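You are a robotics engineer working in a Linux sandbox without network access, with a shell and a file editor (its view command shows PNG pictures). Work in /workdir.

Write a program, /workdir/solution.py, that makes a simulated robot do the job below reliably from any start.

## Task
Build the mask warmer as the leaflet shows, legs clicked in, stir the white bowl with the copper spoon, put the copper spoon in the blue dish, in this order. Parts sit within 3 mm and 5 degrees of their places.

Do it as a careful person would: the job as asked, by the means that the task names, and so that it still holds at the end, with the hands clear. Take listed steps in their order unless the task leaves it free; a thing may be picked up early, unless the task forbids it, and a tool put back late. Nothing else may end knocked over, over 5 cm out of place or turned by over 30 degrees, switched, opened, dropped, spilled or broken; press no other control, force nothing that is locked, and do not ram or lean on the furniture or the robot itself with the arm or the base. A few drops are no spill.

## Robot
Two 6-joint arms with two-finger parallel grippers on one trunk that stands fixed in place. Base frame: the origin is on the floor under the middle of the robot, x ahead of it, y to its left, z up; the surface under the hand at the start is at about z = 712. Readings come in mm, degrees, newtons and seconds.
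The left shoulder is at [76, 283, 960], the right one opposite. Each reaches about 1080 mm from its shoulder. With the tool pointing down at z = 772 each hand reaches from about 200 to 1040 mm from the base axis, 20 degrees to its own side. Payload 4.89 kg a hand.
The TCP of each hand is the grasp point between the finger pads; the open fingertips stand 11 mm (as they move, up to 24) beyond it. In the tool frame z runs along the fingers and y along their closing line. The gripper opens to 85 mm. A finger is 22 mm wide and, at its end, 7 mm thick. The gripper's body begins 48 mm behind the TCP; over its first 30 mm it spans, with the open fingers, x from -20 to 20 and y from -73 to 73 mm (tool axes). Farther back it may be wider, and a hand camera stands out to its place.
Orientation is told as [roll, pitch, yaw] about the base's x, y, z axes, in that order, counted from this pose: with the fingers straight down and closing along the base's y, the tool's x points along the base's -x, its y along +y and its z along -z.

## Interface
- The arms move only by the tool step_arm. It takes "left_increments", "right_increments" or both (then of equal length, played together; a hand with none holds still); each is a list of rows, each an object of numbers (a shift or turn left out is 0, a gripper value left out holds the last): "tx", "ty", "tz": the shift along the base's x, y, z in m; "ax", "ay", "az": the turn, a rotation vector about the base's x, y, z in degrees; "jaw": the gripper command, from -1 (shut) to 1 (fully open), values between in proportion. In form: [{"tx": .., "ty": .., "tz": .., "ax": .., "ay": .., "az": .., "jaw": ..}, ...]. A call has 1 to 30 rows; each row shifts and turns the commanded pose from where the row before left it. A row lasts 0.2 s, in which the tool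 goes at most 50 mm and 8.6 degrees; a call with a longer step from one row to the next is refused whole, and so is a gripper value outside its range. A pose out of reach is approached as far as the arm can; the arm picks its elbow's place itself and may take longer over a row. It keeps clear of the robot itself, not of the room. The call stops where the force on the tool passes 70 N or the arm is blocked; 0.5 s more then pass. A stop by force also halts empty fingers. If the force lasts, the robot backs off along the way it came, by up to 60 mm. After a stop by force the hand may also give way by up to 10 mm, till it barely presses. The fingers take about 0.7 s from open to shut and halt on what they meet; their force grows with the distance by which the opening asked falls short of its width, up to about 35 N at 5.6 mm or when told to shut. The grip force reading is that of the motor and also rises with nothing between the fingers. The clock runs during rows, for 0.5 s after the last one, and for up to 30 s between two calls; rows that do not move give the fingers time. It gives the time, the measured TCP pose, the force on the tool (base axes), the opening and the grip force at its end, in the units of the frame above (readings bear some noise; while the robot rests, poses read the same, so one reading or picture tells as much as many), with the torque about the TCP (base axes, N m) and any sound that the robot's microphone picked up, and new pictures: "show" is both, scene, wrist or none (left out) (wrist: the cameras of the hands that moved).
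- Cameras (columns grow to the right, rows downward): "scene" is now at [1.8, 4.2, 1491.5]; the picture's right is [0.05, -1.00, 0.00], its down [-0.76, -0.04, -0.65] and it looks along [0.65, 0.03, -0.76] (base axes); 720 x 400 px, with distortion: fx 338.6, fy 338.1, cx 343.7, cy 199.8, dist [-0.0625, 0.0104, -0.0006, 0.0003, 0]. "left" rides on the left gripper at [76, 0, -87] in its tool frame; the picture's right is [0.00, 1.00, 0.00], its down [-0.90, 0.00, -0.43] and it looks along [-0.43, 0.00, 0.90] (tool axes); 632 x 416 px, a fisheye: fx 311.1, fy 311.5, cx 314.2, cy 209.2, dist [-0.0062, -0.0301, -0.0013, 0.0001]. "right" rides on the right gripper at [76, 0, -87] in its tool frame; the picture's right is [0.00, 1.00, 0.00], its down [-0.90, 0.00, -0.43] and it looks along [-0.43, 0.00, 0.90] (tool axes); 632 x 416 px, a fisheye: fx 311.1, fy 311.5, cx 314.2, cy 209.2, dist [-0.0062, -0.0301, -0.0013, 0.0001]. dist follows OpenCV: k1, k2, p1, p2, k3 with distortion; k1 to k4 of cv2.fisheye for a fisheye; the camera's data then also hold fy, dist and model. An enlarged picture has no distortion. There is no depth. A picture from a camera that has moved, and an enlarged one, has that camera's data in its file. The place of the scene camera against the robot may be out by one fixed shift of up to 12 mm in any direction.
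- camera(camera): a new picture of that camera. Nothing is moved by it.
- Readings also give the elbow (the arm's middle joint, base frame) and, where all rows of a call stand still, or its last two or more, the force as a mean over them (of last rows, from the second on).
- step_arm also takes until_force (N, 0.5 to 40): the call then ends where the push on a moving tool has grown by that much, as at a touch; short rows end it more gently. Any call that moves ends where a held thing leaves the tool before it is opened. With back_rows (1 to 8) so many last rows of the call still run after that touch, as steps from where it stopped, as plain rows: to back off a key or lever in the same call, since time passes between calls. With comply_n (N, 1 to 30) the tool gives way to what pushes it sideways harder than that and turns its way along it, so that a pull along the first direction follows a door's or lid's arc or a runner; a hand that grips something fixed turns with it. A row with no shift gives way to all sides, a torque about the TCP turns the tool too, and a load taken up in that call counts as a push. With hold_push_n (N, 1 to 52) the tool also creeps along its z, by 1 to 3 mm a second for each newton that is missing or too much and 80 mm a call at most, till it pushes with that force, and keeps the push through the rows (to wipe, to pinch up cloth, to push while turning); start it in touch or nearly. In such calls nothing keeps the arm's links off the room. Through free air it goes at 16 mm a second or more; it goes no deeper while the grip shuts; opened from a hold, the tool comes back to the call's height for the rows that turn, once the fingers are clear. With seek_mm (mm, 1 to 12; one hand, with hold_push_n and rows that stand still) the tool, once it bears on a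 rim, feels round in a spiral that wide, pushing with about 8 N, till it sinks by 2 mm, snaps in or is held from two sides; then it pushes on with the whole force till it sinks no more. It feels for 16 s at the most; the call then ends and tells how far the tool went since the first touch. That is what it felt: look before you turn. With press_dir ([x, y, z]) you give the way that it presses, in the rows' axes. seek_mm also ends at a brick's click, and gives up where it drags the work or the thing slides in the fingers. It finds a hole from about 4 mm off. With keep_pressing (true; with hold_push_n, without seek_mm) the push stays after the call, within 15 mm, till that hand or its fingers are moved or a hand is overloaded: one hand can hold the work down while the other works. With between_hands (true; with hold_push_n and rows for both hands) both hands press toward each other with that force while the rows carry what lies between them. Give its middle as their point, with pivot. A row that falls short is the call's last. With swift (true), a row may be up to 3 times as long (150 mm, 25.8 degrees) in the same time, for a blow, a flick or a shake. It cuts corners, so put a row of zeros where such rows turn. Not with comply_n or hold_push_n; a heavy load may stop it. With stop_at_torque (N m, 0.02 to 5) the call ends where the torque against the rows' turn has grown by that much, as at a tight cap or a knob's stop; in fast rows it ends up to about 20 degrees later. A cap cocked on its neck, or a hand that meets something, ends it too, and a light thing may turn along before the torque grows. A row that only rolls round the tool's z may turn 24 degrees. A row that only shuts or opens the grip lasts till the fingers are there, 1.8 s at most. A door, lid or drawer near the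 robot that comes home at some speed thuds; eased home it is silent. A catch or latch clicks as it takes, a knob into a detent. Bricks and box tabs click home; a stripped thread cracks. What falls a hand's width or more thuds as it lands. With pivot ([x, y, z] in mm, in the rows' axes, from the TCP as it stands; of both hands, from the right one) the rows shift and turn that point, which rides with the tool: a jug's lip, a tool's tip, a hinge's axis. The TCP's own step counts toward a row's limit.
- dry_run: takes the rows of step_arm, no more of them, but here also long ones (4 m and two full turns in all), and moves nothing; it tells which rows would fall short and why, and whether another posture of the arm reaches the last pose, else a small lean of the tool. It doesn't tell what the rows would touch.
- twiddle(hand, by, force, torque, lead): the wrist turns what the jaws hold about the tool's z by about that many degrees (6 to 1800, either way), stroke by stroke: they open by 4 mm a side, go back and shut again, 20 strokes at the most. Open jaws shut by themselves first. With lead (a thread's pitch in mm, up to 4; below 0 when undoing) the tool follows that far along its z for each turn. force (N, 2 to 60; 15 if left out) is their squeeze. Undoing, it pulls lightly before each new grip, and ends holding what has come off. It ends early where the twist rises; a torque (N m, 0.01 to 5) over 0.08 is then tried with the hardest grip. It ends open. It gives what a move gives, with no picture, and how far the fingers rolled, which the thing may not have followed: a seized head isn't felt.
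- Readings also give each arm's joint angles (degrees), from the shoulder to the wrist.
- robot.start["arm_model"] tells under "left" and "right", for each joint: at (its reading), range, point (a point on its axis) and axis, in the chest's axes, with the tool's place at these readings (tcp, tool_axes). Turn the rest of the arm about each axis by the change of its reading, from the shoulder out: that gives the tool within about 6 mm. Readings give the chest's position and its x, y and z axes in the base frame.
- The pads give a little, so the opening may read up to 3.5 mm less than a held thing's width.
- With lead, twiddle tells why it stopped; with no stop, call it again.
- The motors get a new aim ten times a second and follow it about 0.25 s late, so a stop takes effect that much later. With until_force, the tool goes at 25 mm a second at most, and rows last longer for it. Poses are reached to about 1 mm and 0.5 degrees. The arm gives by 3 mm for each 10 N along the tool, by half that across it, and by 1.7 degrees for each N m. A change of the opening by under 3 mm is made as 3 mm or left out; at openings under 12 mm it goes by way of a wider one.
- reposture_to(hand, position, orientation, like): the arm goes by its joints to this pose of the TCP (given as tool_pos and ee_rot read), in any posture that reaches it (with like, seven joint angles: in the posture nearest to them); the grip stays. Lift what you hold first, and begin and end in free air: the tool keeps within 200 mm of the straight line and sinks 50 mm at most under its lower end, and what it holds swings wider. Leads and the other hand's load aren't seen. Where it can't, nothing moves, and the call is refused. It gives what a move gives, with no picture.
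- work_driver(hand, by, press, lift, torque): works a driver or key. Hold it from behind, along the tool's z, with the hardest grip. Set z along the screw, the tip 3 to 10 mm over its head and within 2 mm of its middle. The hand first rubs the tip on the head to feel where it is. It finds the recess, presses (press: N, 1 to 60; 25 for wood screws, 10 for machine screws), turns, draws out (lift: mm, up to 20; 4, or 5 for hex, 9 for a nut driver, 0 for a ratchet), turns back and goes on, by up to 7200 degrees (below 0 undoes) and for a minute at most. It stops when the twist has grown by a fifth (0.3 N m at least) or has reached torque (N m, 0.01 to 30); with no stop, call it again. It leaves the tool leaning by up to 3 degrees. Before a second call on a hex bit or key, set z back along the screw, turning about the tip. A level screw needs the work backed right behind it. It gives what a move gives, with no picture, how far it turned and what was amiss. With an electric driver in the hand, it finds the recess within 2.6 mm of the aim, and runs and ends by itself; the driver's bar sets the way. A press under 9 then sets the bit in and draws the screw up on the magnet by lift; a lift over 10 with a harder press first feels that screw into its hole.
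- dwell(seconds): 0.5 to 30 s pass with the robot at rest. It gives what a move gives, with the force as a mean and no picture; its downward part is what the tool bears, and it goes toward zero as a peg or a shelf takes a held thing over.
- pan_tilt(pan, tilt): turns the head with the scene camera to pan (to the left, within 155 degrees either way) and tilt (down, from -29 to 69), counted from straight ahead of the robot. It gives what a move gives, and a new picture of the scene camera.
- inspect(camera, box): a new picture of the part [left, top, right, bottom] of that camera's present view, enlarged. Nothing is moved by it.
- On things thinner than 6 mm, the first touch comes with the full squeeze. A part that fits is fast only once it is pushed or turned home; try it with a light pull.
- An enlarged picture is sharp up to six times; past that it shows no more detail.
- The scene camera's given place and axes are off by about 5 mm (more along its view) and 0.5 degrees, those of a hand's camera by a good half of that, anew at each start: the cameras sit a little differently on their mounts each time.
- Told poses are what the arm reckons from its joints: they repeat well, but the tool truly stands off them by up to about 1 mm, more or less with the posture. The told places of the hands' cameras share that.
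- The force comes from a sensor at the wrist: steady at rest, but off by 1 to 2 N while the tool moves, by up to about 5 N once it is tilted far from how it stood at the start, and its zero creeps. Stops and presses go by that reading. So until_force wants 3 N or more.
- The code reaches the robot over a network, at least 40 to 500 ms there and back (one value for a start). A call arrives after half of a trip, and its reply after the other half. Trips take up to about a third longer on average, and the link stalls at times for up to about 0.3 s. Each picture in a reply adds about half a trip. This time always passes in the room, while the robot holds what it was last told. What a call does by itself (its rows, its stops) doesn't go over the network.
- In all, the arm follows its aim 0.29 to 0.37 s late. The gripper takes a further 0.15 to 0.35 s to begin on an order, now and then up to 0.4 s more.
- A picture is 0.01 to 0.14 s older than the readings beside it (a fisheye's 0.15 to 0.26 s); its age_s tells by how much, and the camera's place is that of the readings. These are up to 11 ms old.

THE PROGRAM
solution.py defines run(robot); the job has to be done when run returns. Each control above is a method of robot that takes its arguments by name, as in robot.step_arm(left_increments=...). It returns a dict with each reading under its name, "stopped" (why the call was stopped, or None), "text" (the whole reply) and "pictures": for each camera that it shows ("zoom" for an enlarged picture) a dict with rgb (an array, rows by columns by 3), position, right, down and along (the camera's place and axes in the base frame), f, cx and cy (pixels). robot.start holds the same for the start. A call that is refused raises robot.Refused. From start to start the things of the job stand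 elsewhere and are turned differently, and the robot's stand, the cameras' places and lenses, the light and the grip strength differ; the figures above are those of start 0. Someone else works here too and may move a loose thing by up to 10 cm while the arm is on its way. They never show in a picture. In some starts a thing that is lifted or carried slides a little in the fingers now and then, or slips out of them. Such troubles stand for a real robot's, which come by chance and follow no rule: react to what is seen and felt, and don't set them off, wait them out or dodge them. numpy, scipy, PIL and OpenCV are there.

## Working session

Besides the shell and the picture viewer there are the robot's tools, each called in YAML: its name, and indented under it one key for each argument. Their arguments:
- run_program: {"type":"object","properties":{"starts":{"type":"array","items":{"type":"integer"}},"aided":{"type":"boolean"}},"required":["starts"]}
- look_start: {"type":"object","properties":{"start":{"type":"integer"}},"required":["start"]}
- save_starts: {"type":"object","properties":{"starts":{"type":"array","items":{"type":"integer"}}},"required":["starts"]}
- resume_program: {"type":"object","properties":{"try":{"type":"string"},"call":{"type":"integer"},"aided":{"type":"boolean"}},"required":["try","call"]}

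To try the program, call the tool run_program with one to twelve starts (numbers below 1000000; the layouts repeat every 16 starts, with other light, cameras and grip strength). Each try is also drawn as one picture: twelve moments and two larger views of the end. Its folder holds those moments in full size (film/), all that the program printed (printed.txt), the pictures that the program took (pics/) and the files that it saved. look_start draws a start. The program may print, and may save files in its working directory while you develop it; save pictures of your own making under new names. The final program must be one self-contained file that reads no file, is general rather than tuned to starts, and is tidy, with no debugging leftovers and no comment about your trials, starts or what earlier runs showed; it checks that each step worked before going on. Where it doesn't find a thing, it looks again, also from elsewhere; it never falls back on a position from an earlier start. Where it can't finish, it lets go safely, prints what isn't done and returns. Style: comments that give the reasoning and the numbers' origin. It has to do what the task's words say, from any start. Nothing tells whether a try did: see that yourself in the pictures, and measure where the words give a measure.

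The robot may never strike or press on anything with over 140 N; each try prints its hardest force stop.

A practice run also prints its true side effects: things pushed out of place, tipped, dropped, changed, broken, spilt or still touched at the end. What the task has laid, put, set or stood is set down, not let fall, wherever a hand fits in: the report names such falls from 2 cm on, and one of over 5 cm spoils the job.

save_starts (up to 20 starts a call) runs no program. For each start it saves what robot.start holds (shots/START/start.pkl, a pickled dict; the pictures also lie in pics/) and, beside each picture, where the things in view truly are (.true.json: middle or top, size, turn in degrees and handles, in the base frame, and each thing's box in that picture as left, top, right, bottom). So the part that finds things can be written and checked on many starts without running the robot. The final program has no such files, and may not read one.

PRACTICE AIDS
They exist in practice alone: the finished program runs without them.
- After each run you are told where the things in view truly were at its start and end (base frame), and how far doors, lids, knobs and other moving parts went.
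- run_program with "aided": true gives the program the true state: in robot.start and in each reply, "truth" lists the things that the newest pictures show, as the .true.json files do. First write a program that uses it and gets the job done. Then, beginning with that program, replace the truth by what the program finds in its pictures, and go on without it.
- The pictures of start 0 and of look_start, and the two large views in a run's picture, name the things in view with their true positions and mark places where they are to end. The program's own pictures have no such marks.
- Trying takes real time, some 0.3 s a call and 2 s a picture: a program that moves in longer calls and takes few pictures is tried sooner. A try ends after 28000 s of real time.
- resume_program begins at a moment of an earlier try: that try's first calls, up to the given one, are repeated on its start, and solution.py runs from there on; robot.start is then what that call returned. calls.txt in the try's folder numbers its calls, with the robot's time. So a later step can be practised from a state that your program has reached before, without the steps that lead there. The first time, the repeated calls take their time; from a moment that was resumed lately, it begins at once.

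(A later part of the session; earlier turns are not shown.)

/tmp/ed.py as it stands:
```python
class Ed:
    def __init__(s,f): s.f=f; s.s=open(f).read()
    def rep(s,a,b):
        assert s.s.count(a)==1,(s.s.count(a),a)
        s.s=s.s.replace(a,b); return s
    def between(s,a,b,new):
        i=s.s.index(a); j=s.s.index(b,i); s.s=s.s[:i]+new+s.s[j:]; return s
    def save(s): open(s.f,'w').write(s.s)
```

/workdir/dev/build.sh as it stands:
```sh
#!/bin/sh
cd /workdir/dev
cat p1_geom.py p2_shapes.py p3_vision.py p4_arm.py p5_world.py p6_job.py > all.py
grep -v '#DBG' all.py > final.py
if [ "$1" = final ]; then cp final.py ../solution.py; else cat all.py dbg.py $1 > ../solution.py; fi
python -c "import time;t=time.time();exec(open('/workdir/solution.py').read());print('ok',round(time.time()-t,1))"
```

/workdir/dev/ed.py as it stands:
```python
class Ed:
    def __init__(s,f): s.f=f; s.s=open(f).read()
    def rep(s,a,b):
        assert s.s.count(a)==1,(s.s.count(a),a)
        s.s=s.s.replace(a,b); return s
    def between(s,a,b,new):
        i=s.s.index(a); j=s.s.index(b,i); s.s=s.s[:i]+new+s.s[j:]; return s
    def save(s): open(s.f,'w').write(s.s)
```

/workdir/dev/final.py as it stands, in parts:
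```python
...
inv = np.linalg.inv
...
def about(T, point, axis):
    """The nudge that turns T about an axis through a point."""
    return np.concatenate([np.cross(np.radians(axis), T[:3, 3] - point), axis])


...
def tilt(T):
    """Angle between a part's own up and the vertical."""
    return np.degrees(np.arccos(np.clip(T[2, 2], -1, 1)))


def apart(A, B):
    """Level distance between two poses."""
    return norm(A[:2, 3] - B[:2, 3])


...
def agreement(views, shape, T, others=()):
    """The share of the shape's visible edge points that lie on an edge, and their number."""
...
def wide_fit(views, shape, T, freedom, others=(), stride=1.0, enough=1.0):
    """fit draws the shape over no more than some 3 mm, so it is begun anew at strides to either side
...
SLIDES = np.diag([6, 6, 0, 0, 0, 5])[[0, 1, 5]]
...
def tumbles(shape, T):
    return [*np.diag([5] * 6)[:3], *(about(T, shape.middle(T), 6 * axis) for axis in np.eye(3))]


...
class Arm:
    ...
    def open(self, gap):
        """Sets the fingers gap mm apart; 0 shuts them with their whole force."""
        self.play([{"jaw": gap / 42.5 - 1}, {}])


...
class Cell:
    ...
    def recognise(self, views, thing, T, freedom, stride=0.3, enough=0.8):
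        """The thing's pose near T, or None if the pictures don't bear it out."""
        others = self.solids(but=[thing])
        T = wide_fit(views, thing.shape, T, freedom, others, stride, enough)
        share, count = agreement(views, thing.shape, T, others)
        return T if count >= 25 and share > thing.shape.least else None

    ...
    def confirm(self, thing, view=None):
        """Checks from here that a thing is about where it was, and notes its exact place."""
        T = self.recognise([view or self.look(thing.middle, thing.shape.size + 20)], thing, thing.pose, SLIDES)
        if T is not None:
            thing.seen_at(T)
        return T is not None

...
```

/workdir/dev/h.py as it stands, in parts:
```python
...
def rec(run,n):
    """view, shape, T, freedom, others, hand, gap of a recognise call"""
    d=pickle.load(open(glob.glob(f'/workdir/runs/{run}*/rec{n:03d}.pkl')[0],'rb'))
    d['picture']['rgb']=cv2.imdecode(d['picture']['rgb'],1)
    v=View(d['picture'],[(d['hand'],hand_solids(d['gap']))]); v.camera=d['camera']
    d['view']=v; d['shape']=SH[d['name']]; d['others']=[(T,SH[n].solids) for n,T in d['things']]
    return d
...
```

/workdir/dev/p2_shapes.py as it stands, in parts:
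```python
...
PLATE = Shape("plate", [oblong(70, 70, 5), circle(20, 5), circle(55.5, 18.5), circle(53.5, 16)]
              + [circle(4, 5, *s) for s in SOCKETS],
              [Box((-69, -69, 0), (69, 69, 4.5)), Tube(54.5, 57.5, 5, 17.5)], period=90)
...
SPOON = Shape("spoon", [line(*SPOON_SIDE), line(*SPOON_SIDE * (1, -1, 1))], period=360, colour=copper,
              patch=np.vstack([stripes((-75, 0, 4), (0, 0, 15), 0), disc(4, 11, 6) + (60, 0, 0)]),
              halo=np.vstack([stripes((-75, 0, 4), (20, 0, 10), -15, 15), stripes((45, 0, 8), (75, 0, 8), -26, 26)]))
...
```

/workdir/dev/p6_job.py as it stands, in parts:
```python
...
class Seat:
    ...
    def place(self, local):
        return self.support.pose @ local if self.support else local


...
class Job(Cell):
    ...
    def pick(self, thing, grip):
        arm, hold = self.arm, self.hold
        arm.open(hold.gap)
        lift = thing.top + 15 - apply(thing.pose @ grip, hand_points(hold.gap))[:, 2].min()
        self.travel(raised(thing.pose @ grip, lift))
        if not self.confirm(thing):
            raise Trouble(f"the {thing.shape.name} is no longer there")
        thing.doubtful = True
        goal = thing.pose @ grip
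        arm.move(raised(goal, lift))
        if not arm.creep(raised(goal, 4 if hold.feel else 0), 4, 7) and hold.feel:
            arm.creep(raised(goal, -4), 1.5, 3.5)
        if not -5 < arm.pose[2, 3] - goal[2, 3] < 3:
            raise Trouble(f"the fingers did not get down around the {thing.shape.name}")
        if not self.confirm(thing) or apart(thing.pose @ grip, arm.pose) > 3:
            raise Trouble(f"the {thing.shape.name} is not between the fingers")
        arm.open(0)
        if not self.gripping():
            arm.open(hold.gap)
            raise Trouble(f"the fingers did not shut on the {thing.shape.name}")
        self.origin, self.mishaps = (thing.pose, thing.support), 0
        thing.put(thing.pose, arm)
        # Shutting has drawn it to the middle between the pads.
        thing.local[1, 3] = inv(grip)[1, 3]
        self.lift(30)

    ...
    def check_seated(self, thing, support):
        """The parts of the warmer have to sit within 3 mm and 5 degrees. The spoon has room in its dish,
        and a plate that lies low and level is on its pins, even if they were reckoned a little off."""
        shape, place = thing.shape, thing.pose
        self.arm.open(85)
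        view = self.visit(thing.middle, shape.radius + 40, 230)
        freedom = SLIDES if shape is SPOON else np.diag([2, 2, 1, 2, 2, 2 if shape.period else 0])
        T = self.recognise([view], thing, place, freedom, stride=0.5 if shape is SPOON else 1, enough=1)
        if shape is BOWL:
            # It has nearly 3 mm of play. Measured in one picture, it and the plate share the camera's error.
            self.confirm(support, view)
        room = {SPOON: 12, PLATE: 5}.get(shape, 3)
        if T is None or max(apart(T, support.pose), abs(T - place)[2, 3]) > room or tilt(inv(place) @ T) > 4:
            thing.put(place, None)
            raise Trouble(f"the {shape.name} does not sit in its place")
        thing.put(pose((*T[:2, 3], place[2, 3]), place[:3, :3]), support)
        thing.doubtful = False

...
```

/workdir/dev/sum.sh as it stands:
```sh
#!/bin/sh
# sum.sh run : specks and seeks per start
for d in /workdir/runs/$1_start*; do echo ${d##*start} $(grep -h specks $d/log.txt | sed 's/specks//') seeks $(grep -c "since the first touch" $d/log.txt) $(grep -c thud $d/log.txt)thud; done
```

```bash
cd /workdir/dev; ./sum.sh 053; cat lg.sh; grep -n "" /workdir/runs/053_start82/log.txt | sed -n '/c25[0-9]\]/,/c30[0-9]\] pick/p' | cut -c1-220 | head -70
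```

```text
70 before 0.263 [-1.3 -1. ] after 0.0 w 11.8 [-1.3 -0.7] seeks 0 0thud
78 before 0.263 [ 0.4 -0.5] after 0.0 w 12.0 [ 0.4 -0.8] seeks 0 0thud
79 before 0.265 [-1.9 0. ] after 0.0 w 11.5 [-1.9 -0.2] seeks 1 0thud
80 before 0.261 [-0.3 -0.6] after 0.0 w 12.0 [-0.3 -0.6] seeks 0 0thud
81 before 0.256 [ 0.6 -1.1] after 0.0 w 12.1 [ 0.3 -1.1] seeks 2 0thud
82 before 0.257 [ 0.1 -1. ] after 0.0 w 11.5 [ 0.2 -0.8] seeks 1 0thud
83 before 0.263 [ 0.1 -0.1] after 0.0 w 11.7 [-0.1 -0.2] seeks 1 0thud
84 before 0.253 [0. 0.8] after 0.0 w 11.7 [0. 0.9] seeks 0 0thud
85 before 0.254 [0.9 0. ] after 0.0 w 12.0 [0.8 0.1] seeks 0 0thud
86 before 0.261 [-0.4 -0.7] after 0.0 w 12.0 [-0.6 -0.7] seeks 0 0thud
87 before 0.262 [-1.5 -0.4] after 0.0 w 12.0 [-1.4 -0.1] seeks 0 0thud
88 before 0.264 [-1.4 0.6] after 0.0 w 12.0 [-1.5 0.6] seeks 1 0thud
#!/bin/sh
# lg.sh run start from_call to_call
awk -v a=$3 -v b=$4 '{ if (match($0,/^\[[0-9]+s c[0-9]+\]/)) { s=substr($0,RSTART,RLENGTH); sub(/.* c/,"",s); sub(/\]/,"",s); c=s+0 } if (c>=a && c<=b) print }' /workdir/runs/$1_start$2/log.txt | grep -v "^  File\|~~~\|^    [a-z]\|ease_off" | sed 's/array//g; s/  */ /g' | cut -c1-${5:-190}
167:[617s c253] #74 borne_out spoon ok (454.2,-66.4,711.0 y-120.8 t0.0) d=[-3.8 -4.2  0. ] r=[0.  0.  0.5] ag=0.83/130 col=0.84
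168:[617s c253] #75 borne_out spoon ok (458.5,-57.8,731.0 y-121.0 t0.0) d=[7.2 0.2 0. ] r=[0.  0.  0.1] ag=0.77/130 col=0.82
169:[617s c253] #76 borne_out spoon ok (457.2,-62.8,721.2 y-120.4 t8.8) d=[ 4.5 -2.9 -6.1] r=[-4.  -4.3 -0.5] ag=0.90/130 col=0.84
170:[617s c253] #77 borne_out spoon ok (456.7,-66.0,710.5 y-121.5 t8.7) d=[-2.1 -3.2 -1.4] r=[-4.1  0.1 -0.3] ag=0.88/130 col=0.82
171:[617s c253] #78 borne_out spoon ok (456.9,-61.7,748.5 y-120.9 t173.5) d=[ 5.9 -1.8  0. ] r=[-0.   0.  -1.8] ag=0.87/130 col=0.80
172:[617s c253] #79 borne_out spoon ok (455.4,-62.8,728.5 y-121.2 t173.5) d=[-3.3 -0.   0. ] r=[-0.   0.  -1.2] ag=0.81/125 col=0.78
173:[617s c253] #80 borne_out spoon NO (439.2,-91.1,711.0 y-122.3 t0.0) d=[0.2 0.6 0. ] r=[0.  0.  0.3] ag=0.46/126 col=0.58
174:[617s c253] #81 borne_out spoon NO (439.5,-92.0,728.5 y-121.5 t173.5) d=[0.5 0.5 0. ] r=[ 0.  -0.   0.6] ag=0.52/125 col=0.63
175:   ranked spoon 1 [(0.7, '(454.2,-66.4,711.0 y-120.8 t0.0)'), (0.69, '(456.9,-61.7,748.5 y-120.9 t173.5)'), (0.67, '(455.4,-62.8,728.5 y-121.2 t173.5)')]
176:[631s c257] #82 borne_out spoon ok (454.9,-64.5,711.0 y-121.6 t0.0) d=[-3.  -2.4  0. ] r=[ 0.   0.  -0.4] ag=0.78/260 col=0.76
177:[631s c257] #83 borne_out spoon NO (450.4,-57.0,731.0 y-121.2 t0.0) d=[-0.9  1.1  0. ] r=[ 0.   0.  -0.1] ag=0.54/257 col=0.73
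178:[631s c257] #84 borne_out spoon ok (455.3,-63.4,714.5 y-120.7 t5.0) d=[  2.6  -3.5 -12.8] r=[-2.4 -0.8 -0.6] ag=0.87/260 col=0.78
179:[631s c257] #85 borne_out spoon ok (456.1,-64.9,710.6 y-121.9 t5.2) d=[-2.7 -2.1 -1.4] r=[-0.7  1.3 -0.8] ag=0.88/260 col=0.76
180:[631s c257] #86 borne_out spoon NO (451.7,-58.1,748.5 y-119.0 t173.5) d=[0.8 1.7 0. ] r=[-0.   0.   0.2] ag=0.50/260 col=0.75
181:[631s c257] #87 borne_out spoon ok (456.8,-62.2,728.5 y-122.1 t173.5) d=[-1.9  0.5  0. ] r=[-0.  0. -2.] ag=0.66/256 col=0.61
182:[631s c257] #88 borne_out spoon NO (438.9,-91.5,711.0 y-122.6 t0.0) d=[-0.2  0.2  0. ] r=[0. 0. 0.] ag=0.47/255 col=0.40
183:[631s c257] #89 borne_out spoon NO (440.3,-91.4,728.5 y-122.1 t173.5) d=[1.3 1.2 0. ] r=[ 0. -0.  0.] ag=0.45/258 col=0.25
184:   ranked spoon 2 [(0.72, '(454.9,-64.5,711.0 y-121.6 t0.0)'), (0.68, '(456.1,-64.9,710.6 y-121.9 t5.2)'), (0.63, '(455.3,-63.4,714.5 y-120.7 t5.0)')]
185:[631s c257] seek ('spoon', '(454.9,-64.5,711.0 y-121.6 t0.0)')
186:[631s c257] pick ('spoon', '(454.9,-64.5,711.0 y-121.6 t0.0)', array([-23., 477., -99.]), [[0.41, 0.0, -0.91], [-57.45, 0.0, 26.7]], 'camx', np.float64(-0.9))
187:[648s c260] #90 confirm spoon ok (453.6,-65.3,711.0 y-121.2 t0.0) d=[-1.4 -0.8  0. ] r=[0.  0.  0.4] ag=0.78/130 col=0.82
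188:[653s c262] creep (False, array([ 0.6,  0.1, -0.2]), [0.3, -0.6, 1.2], '')
189:[655s c263] creep (True, array([0.3, 0. , 4. ]), [0.2, -0.9, 1.7], '')
190:[655s c264] #91 confirm spoon ok (452.0,-68.1,711.0 y-120.5 t0.0) d=[-1.6 -2.8  0. ] r=[0.  0.  0.7] ag=0.77/111 col=0.65
191:[655s c264] TROUBLE the spoon is not between the fingers
192:Trouble (stir the bowl): the spoon is not between the fingers
193:[655s c264] ease_off ([483.6, -16.1, 737.7], [0.2, -0.9, 1.7])
194:[668s c268] #92 spot dish ok (371.5,-306.8,711.0 y139.9 t0.0) d=[-1.8 -1.   0. ] r=[ 0.   0.  -0.8] ag=0.92/184 col=1.00
195:[672s c271] #93 spot dish ok (371.4,-307.2,711.0 y139.9 t0.0) d=[-1.4 -1.8  0. ] r=[ 0.   0.  -0.8] ag=0.93/184 col=1.00
196:   ranked spoon 1 [(0.67, '(456.2,-64.3,714.5 y-121.9 t5.1)'), (0.66, '(456.4,-64.6,711.0 y-121.6 t0.0)'), (0.59, '(450.8,-58.4,731.0 y-121.1 t0.0)')]
197:[701s c276] #94 borne_out spoon ok (455.5,-66.6,710.9 y-121.3 t6.8) d=[-0.7 -2.3 -3.6] r=[-1.  -1.4  0.6] ag=0.83/130 col=0.84
198:[701s c276] #95 borne_out spoon ok (453.8,-66.1,711.0 y-120.8 t0.0) d=[-2.5 -1.5  0. ] r=[0.  0.  0.8] ag=0.82/130 col=0.84
199:[701s c276] #96 borne_out spoon ok (458.1,-57.7,731.0 y-121.1 t0.0) d=[7.3 0.7 0. ] r=[0. 0. 0.] ag=0.73/130 col=0.82
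200:[701s c276] #97 borne_out spoon ok (456.1,-63.6,719.0 y-120.3 t8.1) d=[ 3.4 -3.8 -8. ] r=[-3.5 -3.5 -0.5] ag=0.86/130 col=0.84
201:[701s c276] #98 borne_out spoon ok (452.2,-69.2,728.5 y-121.1 t173.5) d=[-4.5 -4.   0. ] r=[-0. -0. -2.] ag=0.82/128 col=0.80
202:[701s c276] #99 borne_out spoon ok (456.5,-61.5,748.5 y-120.9 t173.5) d=[ 6.2 -1.1  0. ] r=[-0. -0. -2.] ag=0.89/130 col=0.80
203:[701s c276] #100 borne_out spoon NO (436.9,-94.3,711.0 y-122.3 t0.0) d=[-0.7 -0.5  0. ] r=[0.  0.  0.2] ag=0.49/128 col=0.51
204:[701s c276] #101 borne_out spoon ok (457.0,-63.4,728.1 y-120.0 t170.3) d=[0.3 2.5 1. ] r=[ 3.1  7.6 -0.4] ag=0.85/122 col=0.86
205:   ranked spoon 1 [(0.71, '(456.5,-61.5,748.5 y-120.9 t173.5)'), (0.69, '(453.8,-66.1,711.0 y-120.8 t0.0)'), (0.69, '(452.2,-69.2,728.5 y-121.1 t173.5)')]
206:[715s c280] #102 borne_out spoon ok (455.9,-65.4,710.6 y-121.9 t5.3) d=[-0.3 -1.1 -3.9] r=[-0.2 -0.  -0. ] ag=0.88/260 col=0.71
207:[715s c280] #103 borne_out spoon ok (454.9,-64.8,711.0 y-121.6 t0.0) d=[-1.5 -0.2  0. ] r=[ 0.  0. -0.] ag=0.79/260 col=0.76
208:[715s c280] #104 borne_out spoon NO (450.4,-57.3,731.0 y-121.2 t0.0) d=[-0.5  1.1  0. ] r=[ 0.   0.  -0.1] ag=0.58/248 col=0.71
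209:[715s c280] #105 borne_out spoon ok (455.4,-63.6,714.8 y-120.7 t5.9) d=[  2.8  -3.8 -12.2] r=[-3.  -1.4 -0.8] ag=0.87/258 col=0.73
210:[715s c280] #106 borne_out spoon ok (455.8,-65.5,728.5 y-119.6 t173.5) d=[-1.  -0.4  0. ] r=[-0.   0.  -0.5] ag=0.63/242 col=0.78
211:[715s c280] #107 borne_out spoon NO (451.6,-58.4,748.5 y-118.5 t173.5) d=[1.3 2.  0. ] r=[-0.  -0.   0.3] ag=0.60/246 col=0.73
212:[715s c280] #108 borne_out spoon NO (437.7,-92.8,711.0 y-123.0 t0.0) d=[0.1 1.  0. ] r=[ 0.   0.  -0.5] ag=0.44/255 col=0.34
213:[715s c280] #109 borne_out spoon ok (454.1,-63.9,730.8 y-121.3 t173.9) d=[-2.6  2.   3.7] r=[-8.6 -0.9 -3. ] ag=0.84/255 col=0.75
214:   ranked spoon 2 [(0.72, '(454.9,-64.8,711.0 y-121.6 t0.0)'), (0.69, '(455.9,-65.4,710.6 y-121.9 t5.3)'), (0.64, '(454.1,-63.9,730.8 y-121.3 t173.9)')]
215:[715s c280] seek ('spoon', '(454.9,-64.8,711.0 y-121.6 t0.0)')
216:[715s c280] pick ('spoon', '(454.9,-64.8,711.0 y-121.6 t0.0)', array([-23., 477., -99.]), [[0.41, 0.0, -0.91], [-57.45, 0.0, 26.7]], 'camx', np.float64(-0.9))
217:[731s c283] #110 confirm spoon ok (453.7,-65.2,711.0 y-121.3 t0.0) d=[-1.2 -0.4  0. ] r=[0.  0.  0.3] ag=0.82/130 col=0.80
218:[736s c285] creep (False, array([-0.4,  0.3,  0.1]), [0.5, -0.5, 1.1], '')
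219:[738s c286] creep (True, array([-0.3,  0.3,  3.9]), [0.6, -0.6, 1.6], '')
220:[738s c287] #111 confirm spoon ok (454.3,-61.7,711.0 y-121.4 t0.0) d=[0.5 3.5 0. ] r=[ 0.   0.  -0.1] ag=0.86/111 col=0.61
221:[738s c287] TROUBLE the spoon is not between the fingers
222:Trouble (stir the bowl): the spoon is not between the fingers
223:[738s c287] ease_off ([483.2, -15.8, 737.6], [0.6, -0.6, 1.6])
224:[750s c291] #112 spot dish ok (371.4,-306.9,711.0 y139.9 t0.0) d=[-1.4 -1.1  0. ] r=[ 0.   0.  -0.8] ag=0.92/184 col=1.00
225:[755s c294] #113 spot dish ok (375.8,-306.5,711.0 y139.9 t0.0) d=[ 3.  -0.9  0. ] r=[ 0.   0.  -0.8] ag=0.92/184 col=0.97
226:   ranked spoon 1 [(0.58, '(457.3,-63.1,711.0 y-121.4 t0.0)'), (0.58, '(458.9,-64.2,709.9 y-121.5 t6.0)'), (0.58, '(451.5,-56.8,731.0 y-120.4 t0.0)')]
227:[783s c299] #114 borne_out spoon ok (454.2,-65.2,711.0 y-120.9 t0.0) d=[-3.1 -2.1  0. ] r=[0.  0.  0.6] ag=0.82/130 col=0.86
228:[783s c299] #115 borne_out spoon ok (456.3,-65.9,709.1 y-121.5 t9.3) d=[-2.6 -1.7 -0.8] r=[-4.4  0.8  0.1] ag=0.89/130 col=0.84
229:[783s c299] #116 borne_out spoon ok (458.3,-57.8,731.0 y-121.1 t0.0) d=[ 6.8 -1.   0. ] r=[ 0.   0.  -0.7] ag=0.77/130 col=0.82
230:[783s c299] #117 borne_out spoon ok (456.8,-62.7,721.0 y-120.4 t8.4) d=[ 3.9 -3.6 -6.9] r=[-3.9 -3.4 -0.6] ag=0.85/130 col=0.84
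231:[783s c299] #118 borne_out spoon ok (457.8,-57.9,728.5 y-121.3 t173.5) d=[-0.9  4.6  0. ] r=[-0.  -0.  -1.2] ag=0.82/127 col=0.80
232:[783s c299] #119 borne_out spoon ok (456.4,-61.6,748.5 y-120.9 t173.5) d=[ 5.1 -4.5  0. ] r=[-0.  -0.  -1.4] ag=0.87/130 col=0.80
233:[783s c299] #120 borne_out spoon NO (438.0,-90.2,711.0 y-124.0 t0.0) d=[-0.8  0.2  0. ] r=[0.  0.  1.2] ag=0.44/128 col=0.53
234:[783s c299] #121 borne_out spoon ok (455.4,-64.3,725.4 y-120.7 t174.6) d=[-3.1 -2.7 -5.4] r=[-2.8  6.1  0.4] ag=0.88/130 col=0.80
235:   ranked spoon 1 [(0.69, '(456.4,-61.6,748.5 y-120.9 t173.5)'), (0.68, '(457.8,-57.9,728.5 y-121.3 t173.5)'), (0.68, '(454.2,-65.2,711.0 y-120.9 t0.0)')]
236:[797s c303] #122 borne_out spoon ok (454.9,-64.7,711.0 y-121.6 t0.0) d=[-2.4 -1.6  0. ] r=[ 0.   0.  -0.2] ag=0.82/258 col=0.76
```

```bash
cd /workdir/dev; grep -n "" /workdir/runs/053_start84/log.txt | sed -n '/c25[0-9]\]/,$p' | cut -c1-200 | head -60
```

```text
160:[620s c251] #70 confirm bowl ok (732.3,32.8,803.1 y14.8 t0.0) d=[-0.1  0.1  0. ] r=[ 0.   0.  -0.4] ag=0.93/179 col=1.00
161:   specks after 0.0 w 11.7 [0.  0.9]
162:[620s c253] bring [-44. 767.   3.]
163:[627s c255] #71 confirm dish ok (488.5,-188.1,712.1 y138.5 t0.0) d=[-0.3 -1.8  0. ] r=[0.  0.  0.1] ag=1.00/98 col=0.15
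164:[627s c256] #72 check_load spoon ok (489.1,-186.4,737.2 y138.2 t1.1) d=[ 0.4  0.3 -0.6] r=[-0.3 -1.1 -0.5] ag=0.68/98 col=0.77
165:   in hand spoon [ 0.4  0.3 -0.6] [-0.6 -1.   0.3] w 11.7 slide 0.3
166:[631s c258] line_up [-0.1 -1.3 16.4]
167:[634s c259] creep (True, array([0.6, 0. , 4.5]), [0.0, 0.3, 1.6], '(489.0,-189.3,717.1 y138.2 t0.1)')
168:[643s c264] #73 check_seated spoon NO (489.4,-188.2,715.6 y139.0 t0.0) d=[ 0.9 -0.1  0. ] r=[0.  0.  0.6] ag=0.50/130 col=0.41
169:[643s c264] TROUBLE the spoon does not sit in its place
170:Trouble (lay the spoon in the dish): the spoon does not sit in its place
171:[643s c264] ease_off ([482.3, -181.7, 849.9], [-0.1, -0.3, -0.1])
172:[651s c268] #74 spot dish ok (489.9,-187.4,712.1 y138.4 t0.0) d=[ 0.1 -3.5  0. ] r=[ 0.   0.  -0.8] ag=0.93/184 col=0.51
173:   ranked spoon 1 [(0.6, '(492.4,-185.7,712.8 y136.8 t12.7)'), (0.54, '(489.2,-181.4,734.0 y135.9 t8.2)'), (0.5, '(494.0,-184.8,729.6 y137.2 t173.5)')]
174:[678s c273] #75 borne_out spoon ok (490.4,-187.3,715.4 y136.1 t19.8) d=[-2.  -1.6  2.6] r=[-3.8  6.1 -0.6] ag=0.90/124 col=0.69
175:[678s c273] #76 borne_out spoon ok (491.8,-186.4,719.3 y136.9 t19.3) d=[  2.6  -5.1 -14.7] r=[-7.9  7.8  1. ] ag=0.88/130 col=0.69
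176:[678s c273] #77 borne_out spoon ok (490.7,-192.4,729.6 y143.6 t173.5) d=[-3.3 -7.6  0. ] r=[-0.   0.   6.4] ag=0.80/88 col=0.50
177:[678s c273] #78 borne_out spoon ok (494.8,-174.8,732.1 y133.9 t0.0) d=[4.  6.2 0. ] r=[ 0.   0.  -1.9] ag=0.70/130 col=0.63
178:[678s c273] #79 borne_out spoon ok (491.3,-182.5,712.1 y134.1 t0.0) d=[-3.   2.1  0. ] r=[ 0.   0.  -2.3] ag=0.66/130 col=0.71
179:[678s c273] #80 borne_out spoon NO (490.5,-185.3,730.9 y137.6 t166.8) d=[-1.1  0.3 -0.2] r=[-0.3  3.9  0.3] ag=0.54/107 col=0.61
180:[678s c273] #81 borne_out spoon NO (465.5,-156.3,749.6 y135.3 t173.5) d=[-0.3  0.5  0. ] r=[-0.  -0.   0.4] ag=0.41/119 col=-0.04
181:[678s c273] #82 borne_out spoon ok (492.2,-182.8,748.3 y143.1 t170.4) d=[ 2.1  0.2 -1.8] r=[-4.3  1.8  6.4] ag=0.64/130 col=0.63
182:   ranked spoon 1 [(0.63, '(490.4,-187.3,715.4 y136.1 t19.8)'), (0.62, '(490.7,-192.4,729.6 y143.6 t173.5)'), (0.58, '(491.8,-186.4,719.3 y136.9 t19.3)')]
183:[697s c277] #83 borne_out spoon ok (489.7,-186.5,715.0 y136.3 t18.4) d=[-2.7 -0.8  2.1] r=[-3.8  4.3 -0.4] ag=0.86/255 col=0.53
184:[697s c277] #84 borne_out spoon NO (488.4,-182.6,731.6 y134.9 t11.5) d=[-0.8 -1.3 -2.3] r=[-0.3  3.9 -0.9] ag=0.57/260 col=0.57
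185:[697s c277] #85 borne_out spoon NO (492.6,-185.0,729.6 y137.2 t173.5) d=[-1.4 -0.2  0. ] r=[-0.  0.  0.] ag=0.48/176 col=0.65
186:[697s c277] #86 borne_out spoon NO (490.7,-181.8,732.1 y135.2 t0.0) d=[-0.1 -0.8  0. ] r=[ 0.   0.  -0.6] ag=0.49/260 col=0.63
187:[697s c277] #87 borne_out spoon ok (492.2,-185.2,712.1 y136.2 t0.0) d=[-2.2 -0.6  0. ] r=[ 0.   0.  -0.3] ag=0.66/252 col=0.57
188:[697s c277] #88 borne_out spoon ok (489.5,-186.7,729.5 y136.2 t158.3) d=[-2.1 -1.2 -1.6] r=[ 5.2 -3.1  0.3] ag=0.66/184 col=0.47
189:[697s c277] #89 borne_out spoon NO (466.7,-157.6,749.6 y134.5 t173.5) d=[ 0.8 -0.8  0. ] r=[ 0.   0.  -0.3] ag=0.51/260 col=0.17
190:[697s c277] #90 borne_out spoon ok (487.6,-184.8,743.5 y136.5 t159.9) d=[-2.5 -1.8 -6.6] r=[ 2.9 -7.4  1.2] ag=0.69/260 col=0.55
191:   ranked spoon 2 [(0.66, '(489.7,-186.5,715.0 y136.3 t18.4)'), (0.6, '(492.2,-185.2,712.1 y136.2 t0.0)'), (0.47, '(487.6,-184.8,743.5 y136.5 t159.9)')]
192:[697s c277] seek ('spoon', '(489.7,-186.5,715.0 y136.3 t18.4)')
193:[697s c277] make_room spoon
194:[715s c280] #91 spot spoon ok (495.8,-183.8,715.0 y134.2 t0.0) d=[ 1.9 -1.5  0. ] r=[ 0.   0.  -4.5] ag=0.72/130 col=0.45
195:[715s c280] pick ('spoon', '(495.8,-183.8,715.0 y134.2 t0.0)', array([-43., 767.,  -4.]), [[0.31, 0.09, -0.95], [-55.66, -1.57, 27.81]], 'camx', np.float64(1.0))
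196:[726s c283] #92 confirm spoon ok (495.7,-187.4,715.0 y134.2 t0.0) d=[-0.1 -3.7  0. ] r=[ 0.  0. -0.] ag=0.61/130 col=0.80
197:[731s c285] creep (False, array([ 0.8, -0.2,  0.2]), [0.2, 0.5, 0.5], '')
198:[732s c286] creep (True, array([ 0.4, -0.2,  4.7]), [0.0, 0.3, 1.7], '')
199:[732s c287] #93 confirm spoon ok (494.6,-186.0,715.0 y133.9 t0.0) d=[-1.2  1.4  0. ] r=[ 0.   0.  -0.3] ag=0.71/112 col=0.83
200:[735s c288]     [535.9, -226.5, 743.7] w 12.5 g 21.9 F [0.0, 0.3, 0.7] []
201:[738s c290] #94 check_load spoon ok (494.7,-186.5,744.6 y133.7 t0.1) d=[-0.   0.1 -0.1] r=[-0.1  0.1 -0.2] ag=0.64/102 col=0.80
202:   in hand spoon [-0.   0.1 -0.1] [0.  0.1 0.3] w 12.5 slide 0.2
203:[738s c290] bring [-42. 765.   1.]
204:[741s c292] #95 confirm dish ok (489.0,-184.2,712.1 y138.3 t0.0) d=[-0.9  3.2  0. ] r=[ 0.   0.  -0.2] ag=1.00/99 col=0.14
205:[741s c293] #96 check_load spoon ok (489.3,-187.2,737.8 y138.2 t0.8) d=[-0.6 -0.4  0.6] r=[-0.2  0.4  0. ] ag=0.62/98 col=0.78
206:   in hand spoon [-0.6 -0.4  0.6] [0.4 0.1 0.1] w 12.5 slide 0.8
207:[744s c294] line_up [ 0.2 -0.5 16.6]
208:[746s c295] creep (True, array([-0.4,  0.2,  2.4]), [-0.1, 0.3, 0.8], '(488.8,-184.5,715.0 y138.2 t0.3)')
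209:[755s c300] #97 check_seated spoon ok (487.8,-184.1,715.6 y138.4 t0.0) d=[-1.3  0.1  0. ] r=[0.  0.  0.1] ag=0.75/130 col=0.45
210:[762s c303] #98 check_seated bowl ok (732.5,32.6,802.8 y15.2 t0.3) d=[ 0.2 -0.2 -0.3] r=[ 0.3 -0.  -0. ] ag=0.93/179 col=0.78
211:[762s c303] #99 confirm plate ok (732.8,32.2,798.1 y45.0 t0.0) d=[-0.2  0.   0. ] r=[ 0.  0. -0.] ag=0.87/182 col=1.00
212:The job is done.
```

```bash
cd /workdir/dev; cat h.py | head -40; python - <<'E'
import cv2,numpy as np
fs=['../runs/053_start82/ov091.jpg','../runs/053_start82/ov111.jpg','../runs/053_start82/ov102.jpg','../runs/053_start84/ov073.jpg','../runs/053_start84/ov083.jpg','../runs/053_start84/ov071.jpg']
ims=[cv2.resize(cv2.imread(f),(560,int(560*cv2.imread(f).shape[0]/cv2.imread(f).shape[1]))) for f in fs]
H=max(i.shape[0] for i in ims)
ims=[np.pad(i,((0,H-i.shape[0]),(0,0),(0,0))) for i in ims]
cv2.imwrite('/tmp/a.png',np.vstack([np.hstack(ims[:3]),np.hstack(ims[3:])]))
E
```

```text
import pickle,glob,json,time,sys
for f in ('p1_geom','p2_shapes','p3_vision','p4_arm','p5_world','p6_job'): exec(open(f'/workdir/dev/{f}.py').read())
np.set_printoptions(suppress=True,linewidth=200,precision=2)
SH={s.name:s for s in (BASE,CUP,CANDLE,BLOCK,PLATE,BOWL,SPOON,DISH,LEG)}
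def P(T): return f"({T[0,3]:.1f},{T[1,3]:.1f},{T[2,3]:.1f} y{heading(T[:,0]):.1f} t{tilt(T):.1f})"
def pic(path):
    d=json.load(open(path+'.json')); d['rgb']=cv2.imread(path+'.png')[...,::-1].copy(); return d
def rec(run,n):
    """view, shape, T, freedom, others, hand, gap of a recognise call"""
    d=pickle.load(open(glob.glob(f'/workdir/runs/{run}*/rec{n:03d}.pkl')[0],'rb'))
    d['picture']['rgb']=cv2.imdecode(d['picture']['rgb'],1)
    v=View(d['picture'],[(d['hand'],hand_solids(d['gap']))]); v.camera=d['camera']
    d['view']=v; d['shape']=SH[d['name']]; d['others']=[(T,SH[n].solids) for n,T in d['things']]
    return d
def draw(v,items,scale=1):
    im=cv2.resize(np.uint8(v.picture['rgb'])[...,::-1],None,fx=scale,fy=scale,interpolation=cv2.INTER_CUBIC).copy()
    for sh,T,*o in items:
        o=o[0] if o else ()
        m=edge_matches(v,sh,T,1.0,o)
        if not len(m[0]): continue
        px=v.project(apply(T,m[0])); ok=m[3]&(abs(((px-m[1])*m[2]).sum(1))<max(1.2,.5/v.pixel(T[:3,3])))
        for p,k in zip(px,ok): cv2.circle(im,tuple(np.int32(((p+.5)*scale-.5)*4)),4,(0,255,0) if k else (255,0,255),-1,cv2.LINE_AA,2)
    return im
def sheet(ims,cols,out='/tmp/a.png',w=None):
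    w=w or ims[0].shape[1]
    a=[cv2.resize(i,(w,int(i.shape[0]*w/i.shape[1])),interpolation=cv2.INTER_AREA) for i in ims]; rows=[]
    for i in range(0,len(a),cols):
        r=a[i:i+cols]; h=max(x.shape[0] for x in r)
        rows.append(np.hstack([np.pad(x,((0,h-x.shape[0]),(0,0),(0,0))) for x in r]+[np.zeros((h,w,3),np.uint8)]*(cols-len(r))))
    cv2.imwrite(out,np.vstack(rows))
```

View /tmp/a.png

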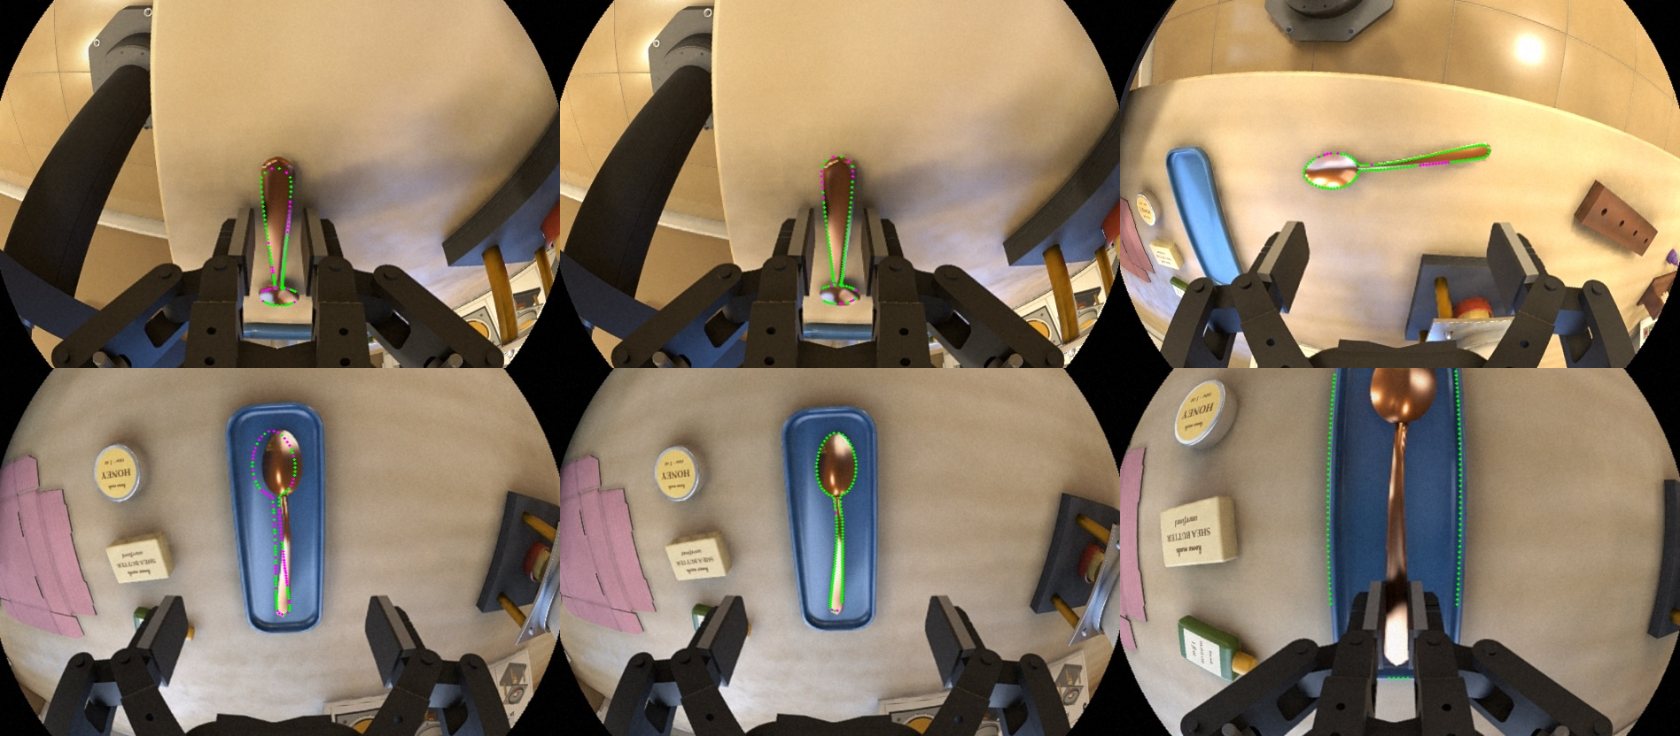

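```bash
cd /workdir/dev; ./lg.sh 053 83 172 200 200 | grep -v borne_out | head -40; echo ......; ./lg.sh 053 83 268 300 200 | grep -v borne_out | head -50
```

```text
[427s c172] #48 spot plate ok (968.8,117.9,712.3 y61.8 t0.0) d=[-0.1 -0.5 0. ] r=[ 0. 0. -0.5] ag=0.98/508 col=1.00
[427s c172] pick ('plate', '(968.8,117.9,712.3 y61.8 t0.0)', ([-11., 769., -33.]), [[-0.07, -0.23, -0.97], [-52.16, 20.01, 31.02]], 'camx', np.float64(0.3))
[436s c175] #49 confirm plate ok (968.1,116.4,712.3 y61.9 t0.0) d=[-0.7 -1.4 0. ] r=[0. 0. 0.1] ag=0.94/411 col=1.00
[441s c177] creep (False, ([-0.2, 0.5, -0.6]), [0.0, -0.2, -0.5], '')
[442s c178] creep (True, ([-0.3, -0.4, 4.1]), [-0.4, 0.1, 0.4], '')
[442s c179] #50 confirm plate ok (968.1,116.2,712.3 y61.8 t0.0) d=[-0. -0.3 0. ] r=[ 0. 0. -0.1] ag=0.93/336 col=1.00
[445s c180] [925.4, 79.6, 743.7] w 4.7 g 32.6 F [0.2, -1.0, 0.6] []
[447s c181] [926.0, 79.5, 772.2] w 0.0 g 26.0 F [-0.2, -0.2, -0.5] ['stopped in row 8 (left hand): the held thing left the tool; the commanded pose is now the measured one']
[447s c181] TROUBLE stopped in row 8 (left hand): the held thing left the tool; the commanded pose is now the measured one
Trouble (lay the plate on the legs): stopped in row 8 (left hand): the held thing left the tool; the commanded pose is now the measured one
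[448s c182] [926.1, 79.5, 772.1] w 0.0 g 25.7 F [0.2, -0.3, -0.5] []
 ranked plate 1 [(0.94, '(968.6,116.8,712.3 y60.9 t0.0)'), (0.81, '(968.3,116.9,712.9 y60.9 t0.1)'), (0.3, '(987.6,151.1,712.3 y60.7 t0.0)')]
 ranked plate 1 [(0.93, '(968.1,114.9,712.3 y60.9 t0.0)'), (0.83, '(968.2,114.6,711.7 y60.9 t0.4)')]
 ranked plate 2 [(0.8, '(967.6,115.5,712.3 y60.9 t0.0)'), (0.67, '(967.6,115.7,712.7 y60.8 t0.2)')]
[477s c192] seek ('plate', '(967.6,115.5,712.3 y60.9 t0.0)')
[477s c192] pick ('plate', '(967.6,115.5,712.3 y60.9 t0.0)', ([-11., 768., -34.]), [[-0.07, -0.23, -0.97], [-52.16, 20.01, 31.02]], 'camx', np.float64(0.3))
[486s c195] #57 confirm plate ok (967.7,115.2,712.3 y60.9 t0.0) d=[ 0.1 -0.4 0. ] r=[0. 0. 0.1] ag=0.93/411 col=1.00
[490s c197] creep (False, ([-0.2, -0.1, -0.6]), [-0.1, -0.2, 0.0], '')
[492s c198] creep (True, ([-0.3, 0.2, 3.9]), [-1.1, 0.5, 0.3], '')
[492s c199] #58 confirm plate ok (967.9,114.8,712.3 y60.9 t0.0) d=[ 0.3 -0.3 0. ] r=[0. 0. 0.] ag=0.92/334 col=1.00
[495s c200] [924.6, 79.5, 743.4] w 4.7 g 33.4 F [-0.2, -0.4, 0.0] []
......
[721s c274] #80 confirm bowl ok (805.2,-41.0,803.3 y-0.7 t0.0) d=[-0.1 -0.3 0. ] r=[ 0. 0. -0.1] ag=0.93/184 col=0.86
 specks after 0.0 w 11.7 [-0.1 -0.2]
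[721s c276] bring [-48. 583. 12.]
[730s c278] #81 confirm dish ok (541.1,-258.8,712.3 y145.8 t0.0) d=[-0.2 -1.2 0. ] r=[ 0. 0. -0.4] ag=0.85/87 col=0.96
[730s c278] TROUBLE the spoon has slipped out or turned over
Trouble (lay the spoon in the dish): the spoon has slipped out or turned over
[732s c279] [493.6, -225.2, 763.5] w 2.3 g 28.2 F [-0.5, -0.4, -1.3] []
[734s c280] bring [-48. 583. 12.]
[736s c282] #82 confirm dish ok (541.2,-258.9,712.3 y145.8 t0.0) d=[ 0.1 -0.1 0. ] r=[ 0. 0. -0.] ag=0.85/88 col=0.95
[736s c282] TROUBLE the spoon has slipped out or turned over
Trouble (lay the spoon in the dish): the spoon has slipped out or turned over
[738s c283] [494.4, -224.8, 763.8] w 2.3 g 29.1 F [-0.5, -0.7, -1.0] []
[740s c284] lay_down (715.9,69.0,712.3 y37.0 t0.0)
[753s c286] creep (True, ([-0.2, -0.4, 15. ]), [-0.7, -0.7, -0.4], '(716.0,68.6,712.6 y36.8 t0.4)')
[767s c292] #83 spot dish ok (541.4,-257.6,712.3 y146.2 t0.0) d=[ 0.3 -4.3 0. ] r=[ 0. 0. -0.6] ag=0.92/184 col=0.41
 ranked spoon 1 [(0.55, '(716.2,74.1,729.8 y39.5 t173.5)'), (0.5, '(715.4,74.8,729.6 y39.3 t171.3)'), (0.47, '(706.4,76.3,750.1 y37.9 t167.6)')]
 ranked spoon 1 [(0.63, '(716.5,72.9,729.8 y39.2 t173.5)'), (0.6, '(715.8,74.0,730.0 y38.7 t170.4)'), (0.59, '(716.5,69.0,711.3 y38.6 t22.4)')]
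```

```bash
cd /workdir/dev; cat > t20.py <<'E'
from h import *
import re
for run in sorted(glob.glob('/workdir/runs/05[23]_start*')+glob.glob('/workdir/runs/048_start*')):
    L=open(run+'/log.txt').read()
    for n in re.findall(r'#(\d+) check_seated spoon',L):
        d=rec(run.split('/')[-1],int(n)); v=d['view']; T=d['T']
        out=[]
        for fr,st in ((SLIDES,0.5),([*SLIDES,about(T,T[:3,3],8*T[:3,0])],0.5),(tumbles(SPOON,T),0.5)):
            t=time.time()
            F=wide_fit([v],SPOON,T,fr,d['others'],st,1); a=agreement([v],SPOON,F,d['others'])
            out.append(f"{(F-T)[:3,3].round(0)} t{tilt(inv(T)@F):.0f} {a[0]:.2f}")
        print(run[-11:],n,*out,sep=' | ')
E
python t20.py
```

```text
048_start58 | 72 | [-0.  1.  0.] t0 0.87 | [-1. -0.  0.] t5 0.92 | [-1.  0.  0.] t5 0.92
048_start59 | 89 | [-1.  0.  0.] t0 0.78 | [-1. -0.  0.] t1 0.81 | [-3.  2.  1.] t7 0.94
048_start60 | 73 | [-0.  1.  0.] t0 0.92 | [-0.  1.  0.] t1 0.92 | [-1.  1.  3.] t0 0.94
048_start61 | 96 | [-4. -2.  0.] t0 0.87 | [-3. -1.  0.] t5 0.94 | [-4. -1.  5.] t7 0.95
048_start62 | 103 | [ 1. -2.  0.] t0 0.93 | [ 2. -1.  0.] t6 0.95 | [ 1. -1.  1.] t5 0.95
048_start63 | 72 | [0. 1. 0.] t0 0.80 | [-0.  1.  0.] t1 0.80 | [-0.  1.  2.] t2 0.81
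048_start64 | 72 | [ 2. -4.  0.] t0 0.85 | [ 3. -4.  0.] t3 0.92 | [ 2. -3.  4.] t5 0.93
048_start65 | 72 | [-0. -2.  0.] t0 0.87 | [-0. -2.  0.] t3 0.96 | [-0. -1.  2.] t3 0.98
052_start66 | 96 | [ 1. -1.  0.] t0 0.82 | [ 1. -0.  0.] t4 0.86 | [2. 0. 3.] t6 0.94
052_start67 | 72 | [-0. -1.  0.] t0 0.82 | [-0. -1.  0.] t3 0.88 | [-0. -0.  3.] t4 0.91
052_start68 | 93 | [-2.  0.  0.] t0 0.80 | [-1.  1.  0.] t5 0.92 | [-1.  1.  3.] t5 0.98
052_start69 | 113 | [-3. -2.  0.] t0 0.80 | [-4. -4.  0.] t8 0.93 | [-3. -4. -2.] t9 0.96
052_start71 | 96 | [-0.  2.  0.] t0 0.90 | [-0.  1.  0.] t6 0.90 | [-1.  2.  3.] t5 0.94
052_start72 | 72 | [-3.  1.  0.] t0 0.88 | [-2.  2.  0.] t3 0.95 | [-3.  2.  1.] t3 0.93
052_start73 | 72 | [-1. -1.  0.] t0 0.87 | [-1.  0.  0.] t5 0.98 | [-1.  0.  1.] t5 0.97
052_start74 | 80 | [-1. -0.  0.] t0 0.95 | [-1. -0.  0.] t1 0.93 | [-1.  0.  2.] t1 0.95
052_start75 | 93 | [3. 1. 0.] t0 0.87 | [2. 0. 0.] t8 0.92 | [ 2. -2. -7.] t13 0.94
052_start76 | 75 | [ 1. -0.  0.] t0 0.82 | [ 1. -1.  0.] t1 0.85 | [ 0. -0.  3.] t0 0.91
052_start77 | 96 | [ 2. -2.  0.] t0 0.84 | [ 3. -1.  0.] t6 0.98 | [ 2. -1.  2.] t6 1.00
053_start70 | 75 | [-0.  0.  0.] t0 0.70 | [2. 2. 0.] t12 0.87 | [ 1.  2. -0.] t12 0.91
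053_start78 | 97 | [ 2. -2.  0.] t0 0.82 | [ 3. -1.  0.] t7 0.88 | [ 2. -1.  2.] t6 0.95
053_start79 | 80 | [2. 0. 0.] t0 0.82 | [ 1. -0.  0.] t7 0.88 | [ 1. -0.  2.] t7 0.92
053_start80 | 73 | [-2. -2.  0.] t0 0.84 | [-1. -2.  0.] t5 0.95 | [-2. -1.  3.] t6 0.96
053_start81 | 74 | [ 1. -3.  0.] t0 0.88 | [ 2. -2.  0.] t4 0.92 | [ 1. -2.  1.] t4 0.93
053_start82 | 138 | [-1. -2.  0.] t0 0.85 | [-1. -1.  0.] t4 0.85 | [-2. -0.  1.] t5 0.88
053_start83 | 105 | [-2.  2.  0.] t0 0.91 | [-2.  2.  0.] t0 0.92 | [4. 1. 4.] t14 0.94
053_start84 | 73 | [3. 7. 0.] t0 0.76 | [1. 1. 0.] t20 0.96 | [  7.  -1. -12.] t14 1.00
053_start84 | 97 | [-2.  1.  0.] t0 0.74 | [-5. -3.  0.] t18 0.90 | [-6. -3.  2.] t20 0.97
053_start85 | 97 | [1. 1. 0.] t0 0.72 | [ 0. -1.  0.] t7 0.94 | [0. 0. 4.] t5 0.92
053_start86 | 73 | [-2.  1.  0.] t0 0.75 | [-1.  1.  0.] t1 0.72 | [-1.  1.  3.] t2 0.75
053_start87 | 95 | [-0.  1.  0.] t0 0.86 | [-1.  0.  0.] t7 0.88 | [-1.  1.  2.] t6 0.90
053_start88 | 73 | [-1. -1.  0.] t0 0.91 | [-1. -1.  0.] t4 0.95 | [-1. -0.  2.] t4 0.94
```

```bash
cd /workdir/dev; python - <<'E'
from ed import Ed
e=Ed('p6_job.py')
e.rep('''        if not self.confirm(thing) or apart(thing.pose @ grip, arm.pose) > 3:
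''','''        # Seen end on, the spoon's place along its length is unsure by some 4 mm.
        if not self.confirm(thing) or apart(thing.pose @ grip, arm.pose) > (7 if thing.shape is SPOON else 3):
''')
e.rep('''        """The parts of the warmer have to sit within 3 mm and 5 degrees. The spoon has room in its dish,
        and a plate that lies low and level is on its pins, even if they were reckoned a little off."""
''','''        """The parts of the warmer have to sit within 3 mm and 5 degrees. A plate that lies low and level
        is on its pins, even if they were reckoned a little off. The spoon has 12 mm of room in its dish,
        and may come to rest rolled over to one side of its round bowl."""
''')
e.rep('''        freedom = SLIDES if shape is SPOON else np.diag([2, 2, 1, 2, 2, 2 if shape.period else 0])
        T = self.recognise([view], thing, place, freedom, stride=0.5 if shape is SPOON else 1, enough=1)
''','''        if shape is SPOON:
            freedom, stride = [*SLIDES, about(place, place[:3, 3], 8 * place[:3, 0])], 0.5
        else:
            freedom, stride = np.diag([2, 2, 1, 2, 2, 2 if shape.period else 0]), 1
        T = self.recognise([view], thing, place, freedom, stride, enough=1)
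''')
e.rep('''        room = {SPOON: 12, PLATE: 5}.get(shape, 3)
        if T is None or max(apart(T, support.pose), abs(T - place)[2, 3]) > room or tilt(inv(place) @ T) > 4:
''','''        room, lean = {SPOON: (12, 45), PLATE: (5, 4)}.get(shape, (3, 4))
        if T is None or max(apart(T, support.pose), abs(T - place)[2, 3]) > room or tilt(inv(place) @ T) > lean:
''')
e.save()
E
./build.sh; ./lg.sh 053 79 122 140 200 | grep -v borne_out | head -30
```

```text
ok 0.5
[298s c124] #36 confirm leg ok (808.7,246.9,720.6 y52.0 t0.0) d=[-0.1 0.7 0. ] r=[0. 0. 0.] ag=0.94/131 col=0.58
[304s c126] creep (False, ([-0.2, -0.3, -0.8]), [-0.3, -0.2, -0.2], '')
[304s c127] #37 confirm leg ok (808.7,246.6,720.6 y51.9 t0.0) d=[ 0.1 -0.3 0. ] r=[ 0. 0. -0.] ag=0.81/129 col=0.94
[307s c128] [808.5, 246.5, 786.2] w 13.7 g 34.6 F [-0.2, -0.1, -0.2] []
[310s c130] #38 check_load leg NO (808.1,247.1,749.5 y52.0 t0.9) d=[-0.4 0. -1.1] r=[0.1 0.9 0. ] ag=0.42/72 col=0.33
[310s c130] TROUBLE the leg is not in the fingers as it was taken
[314s c131] creep (True, ([ 0.3, -0.2, 28.4]), [0.1, -0.4, -0.2], '(808.9,246.9,749.0 y52.0 t0.1)')
Trouble (click in leg 3): the leg is not in the fingers as it was taken
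[326s c137] #39 spot base ok (696.5,-6.2,711.6 y44.7 t0.0) d=[-0.3 -0.7 0. ] r=[0. 0. 0.4] ag=0.92/272 col=1.00
```

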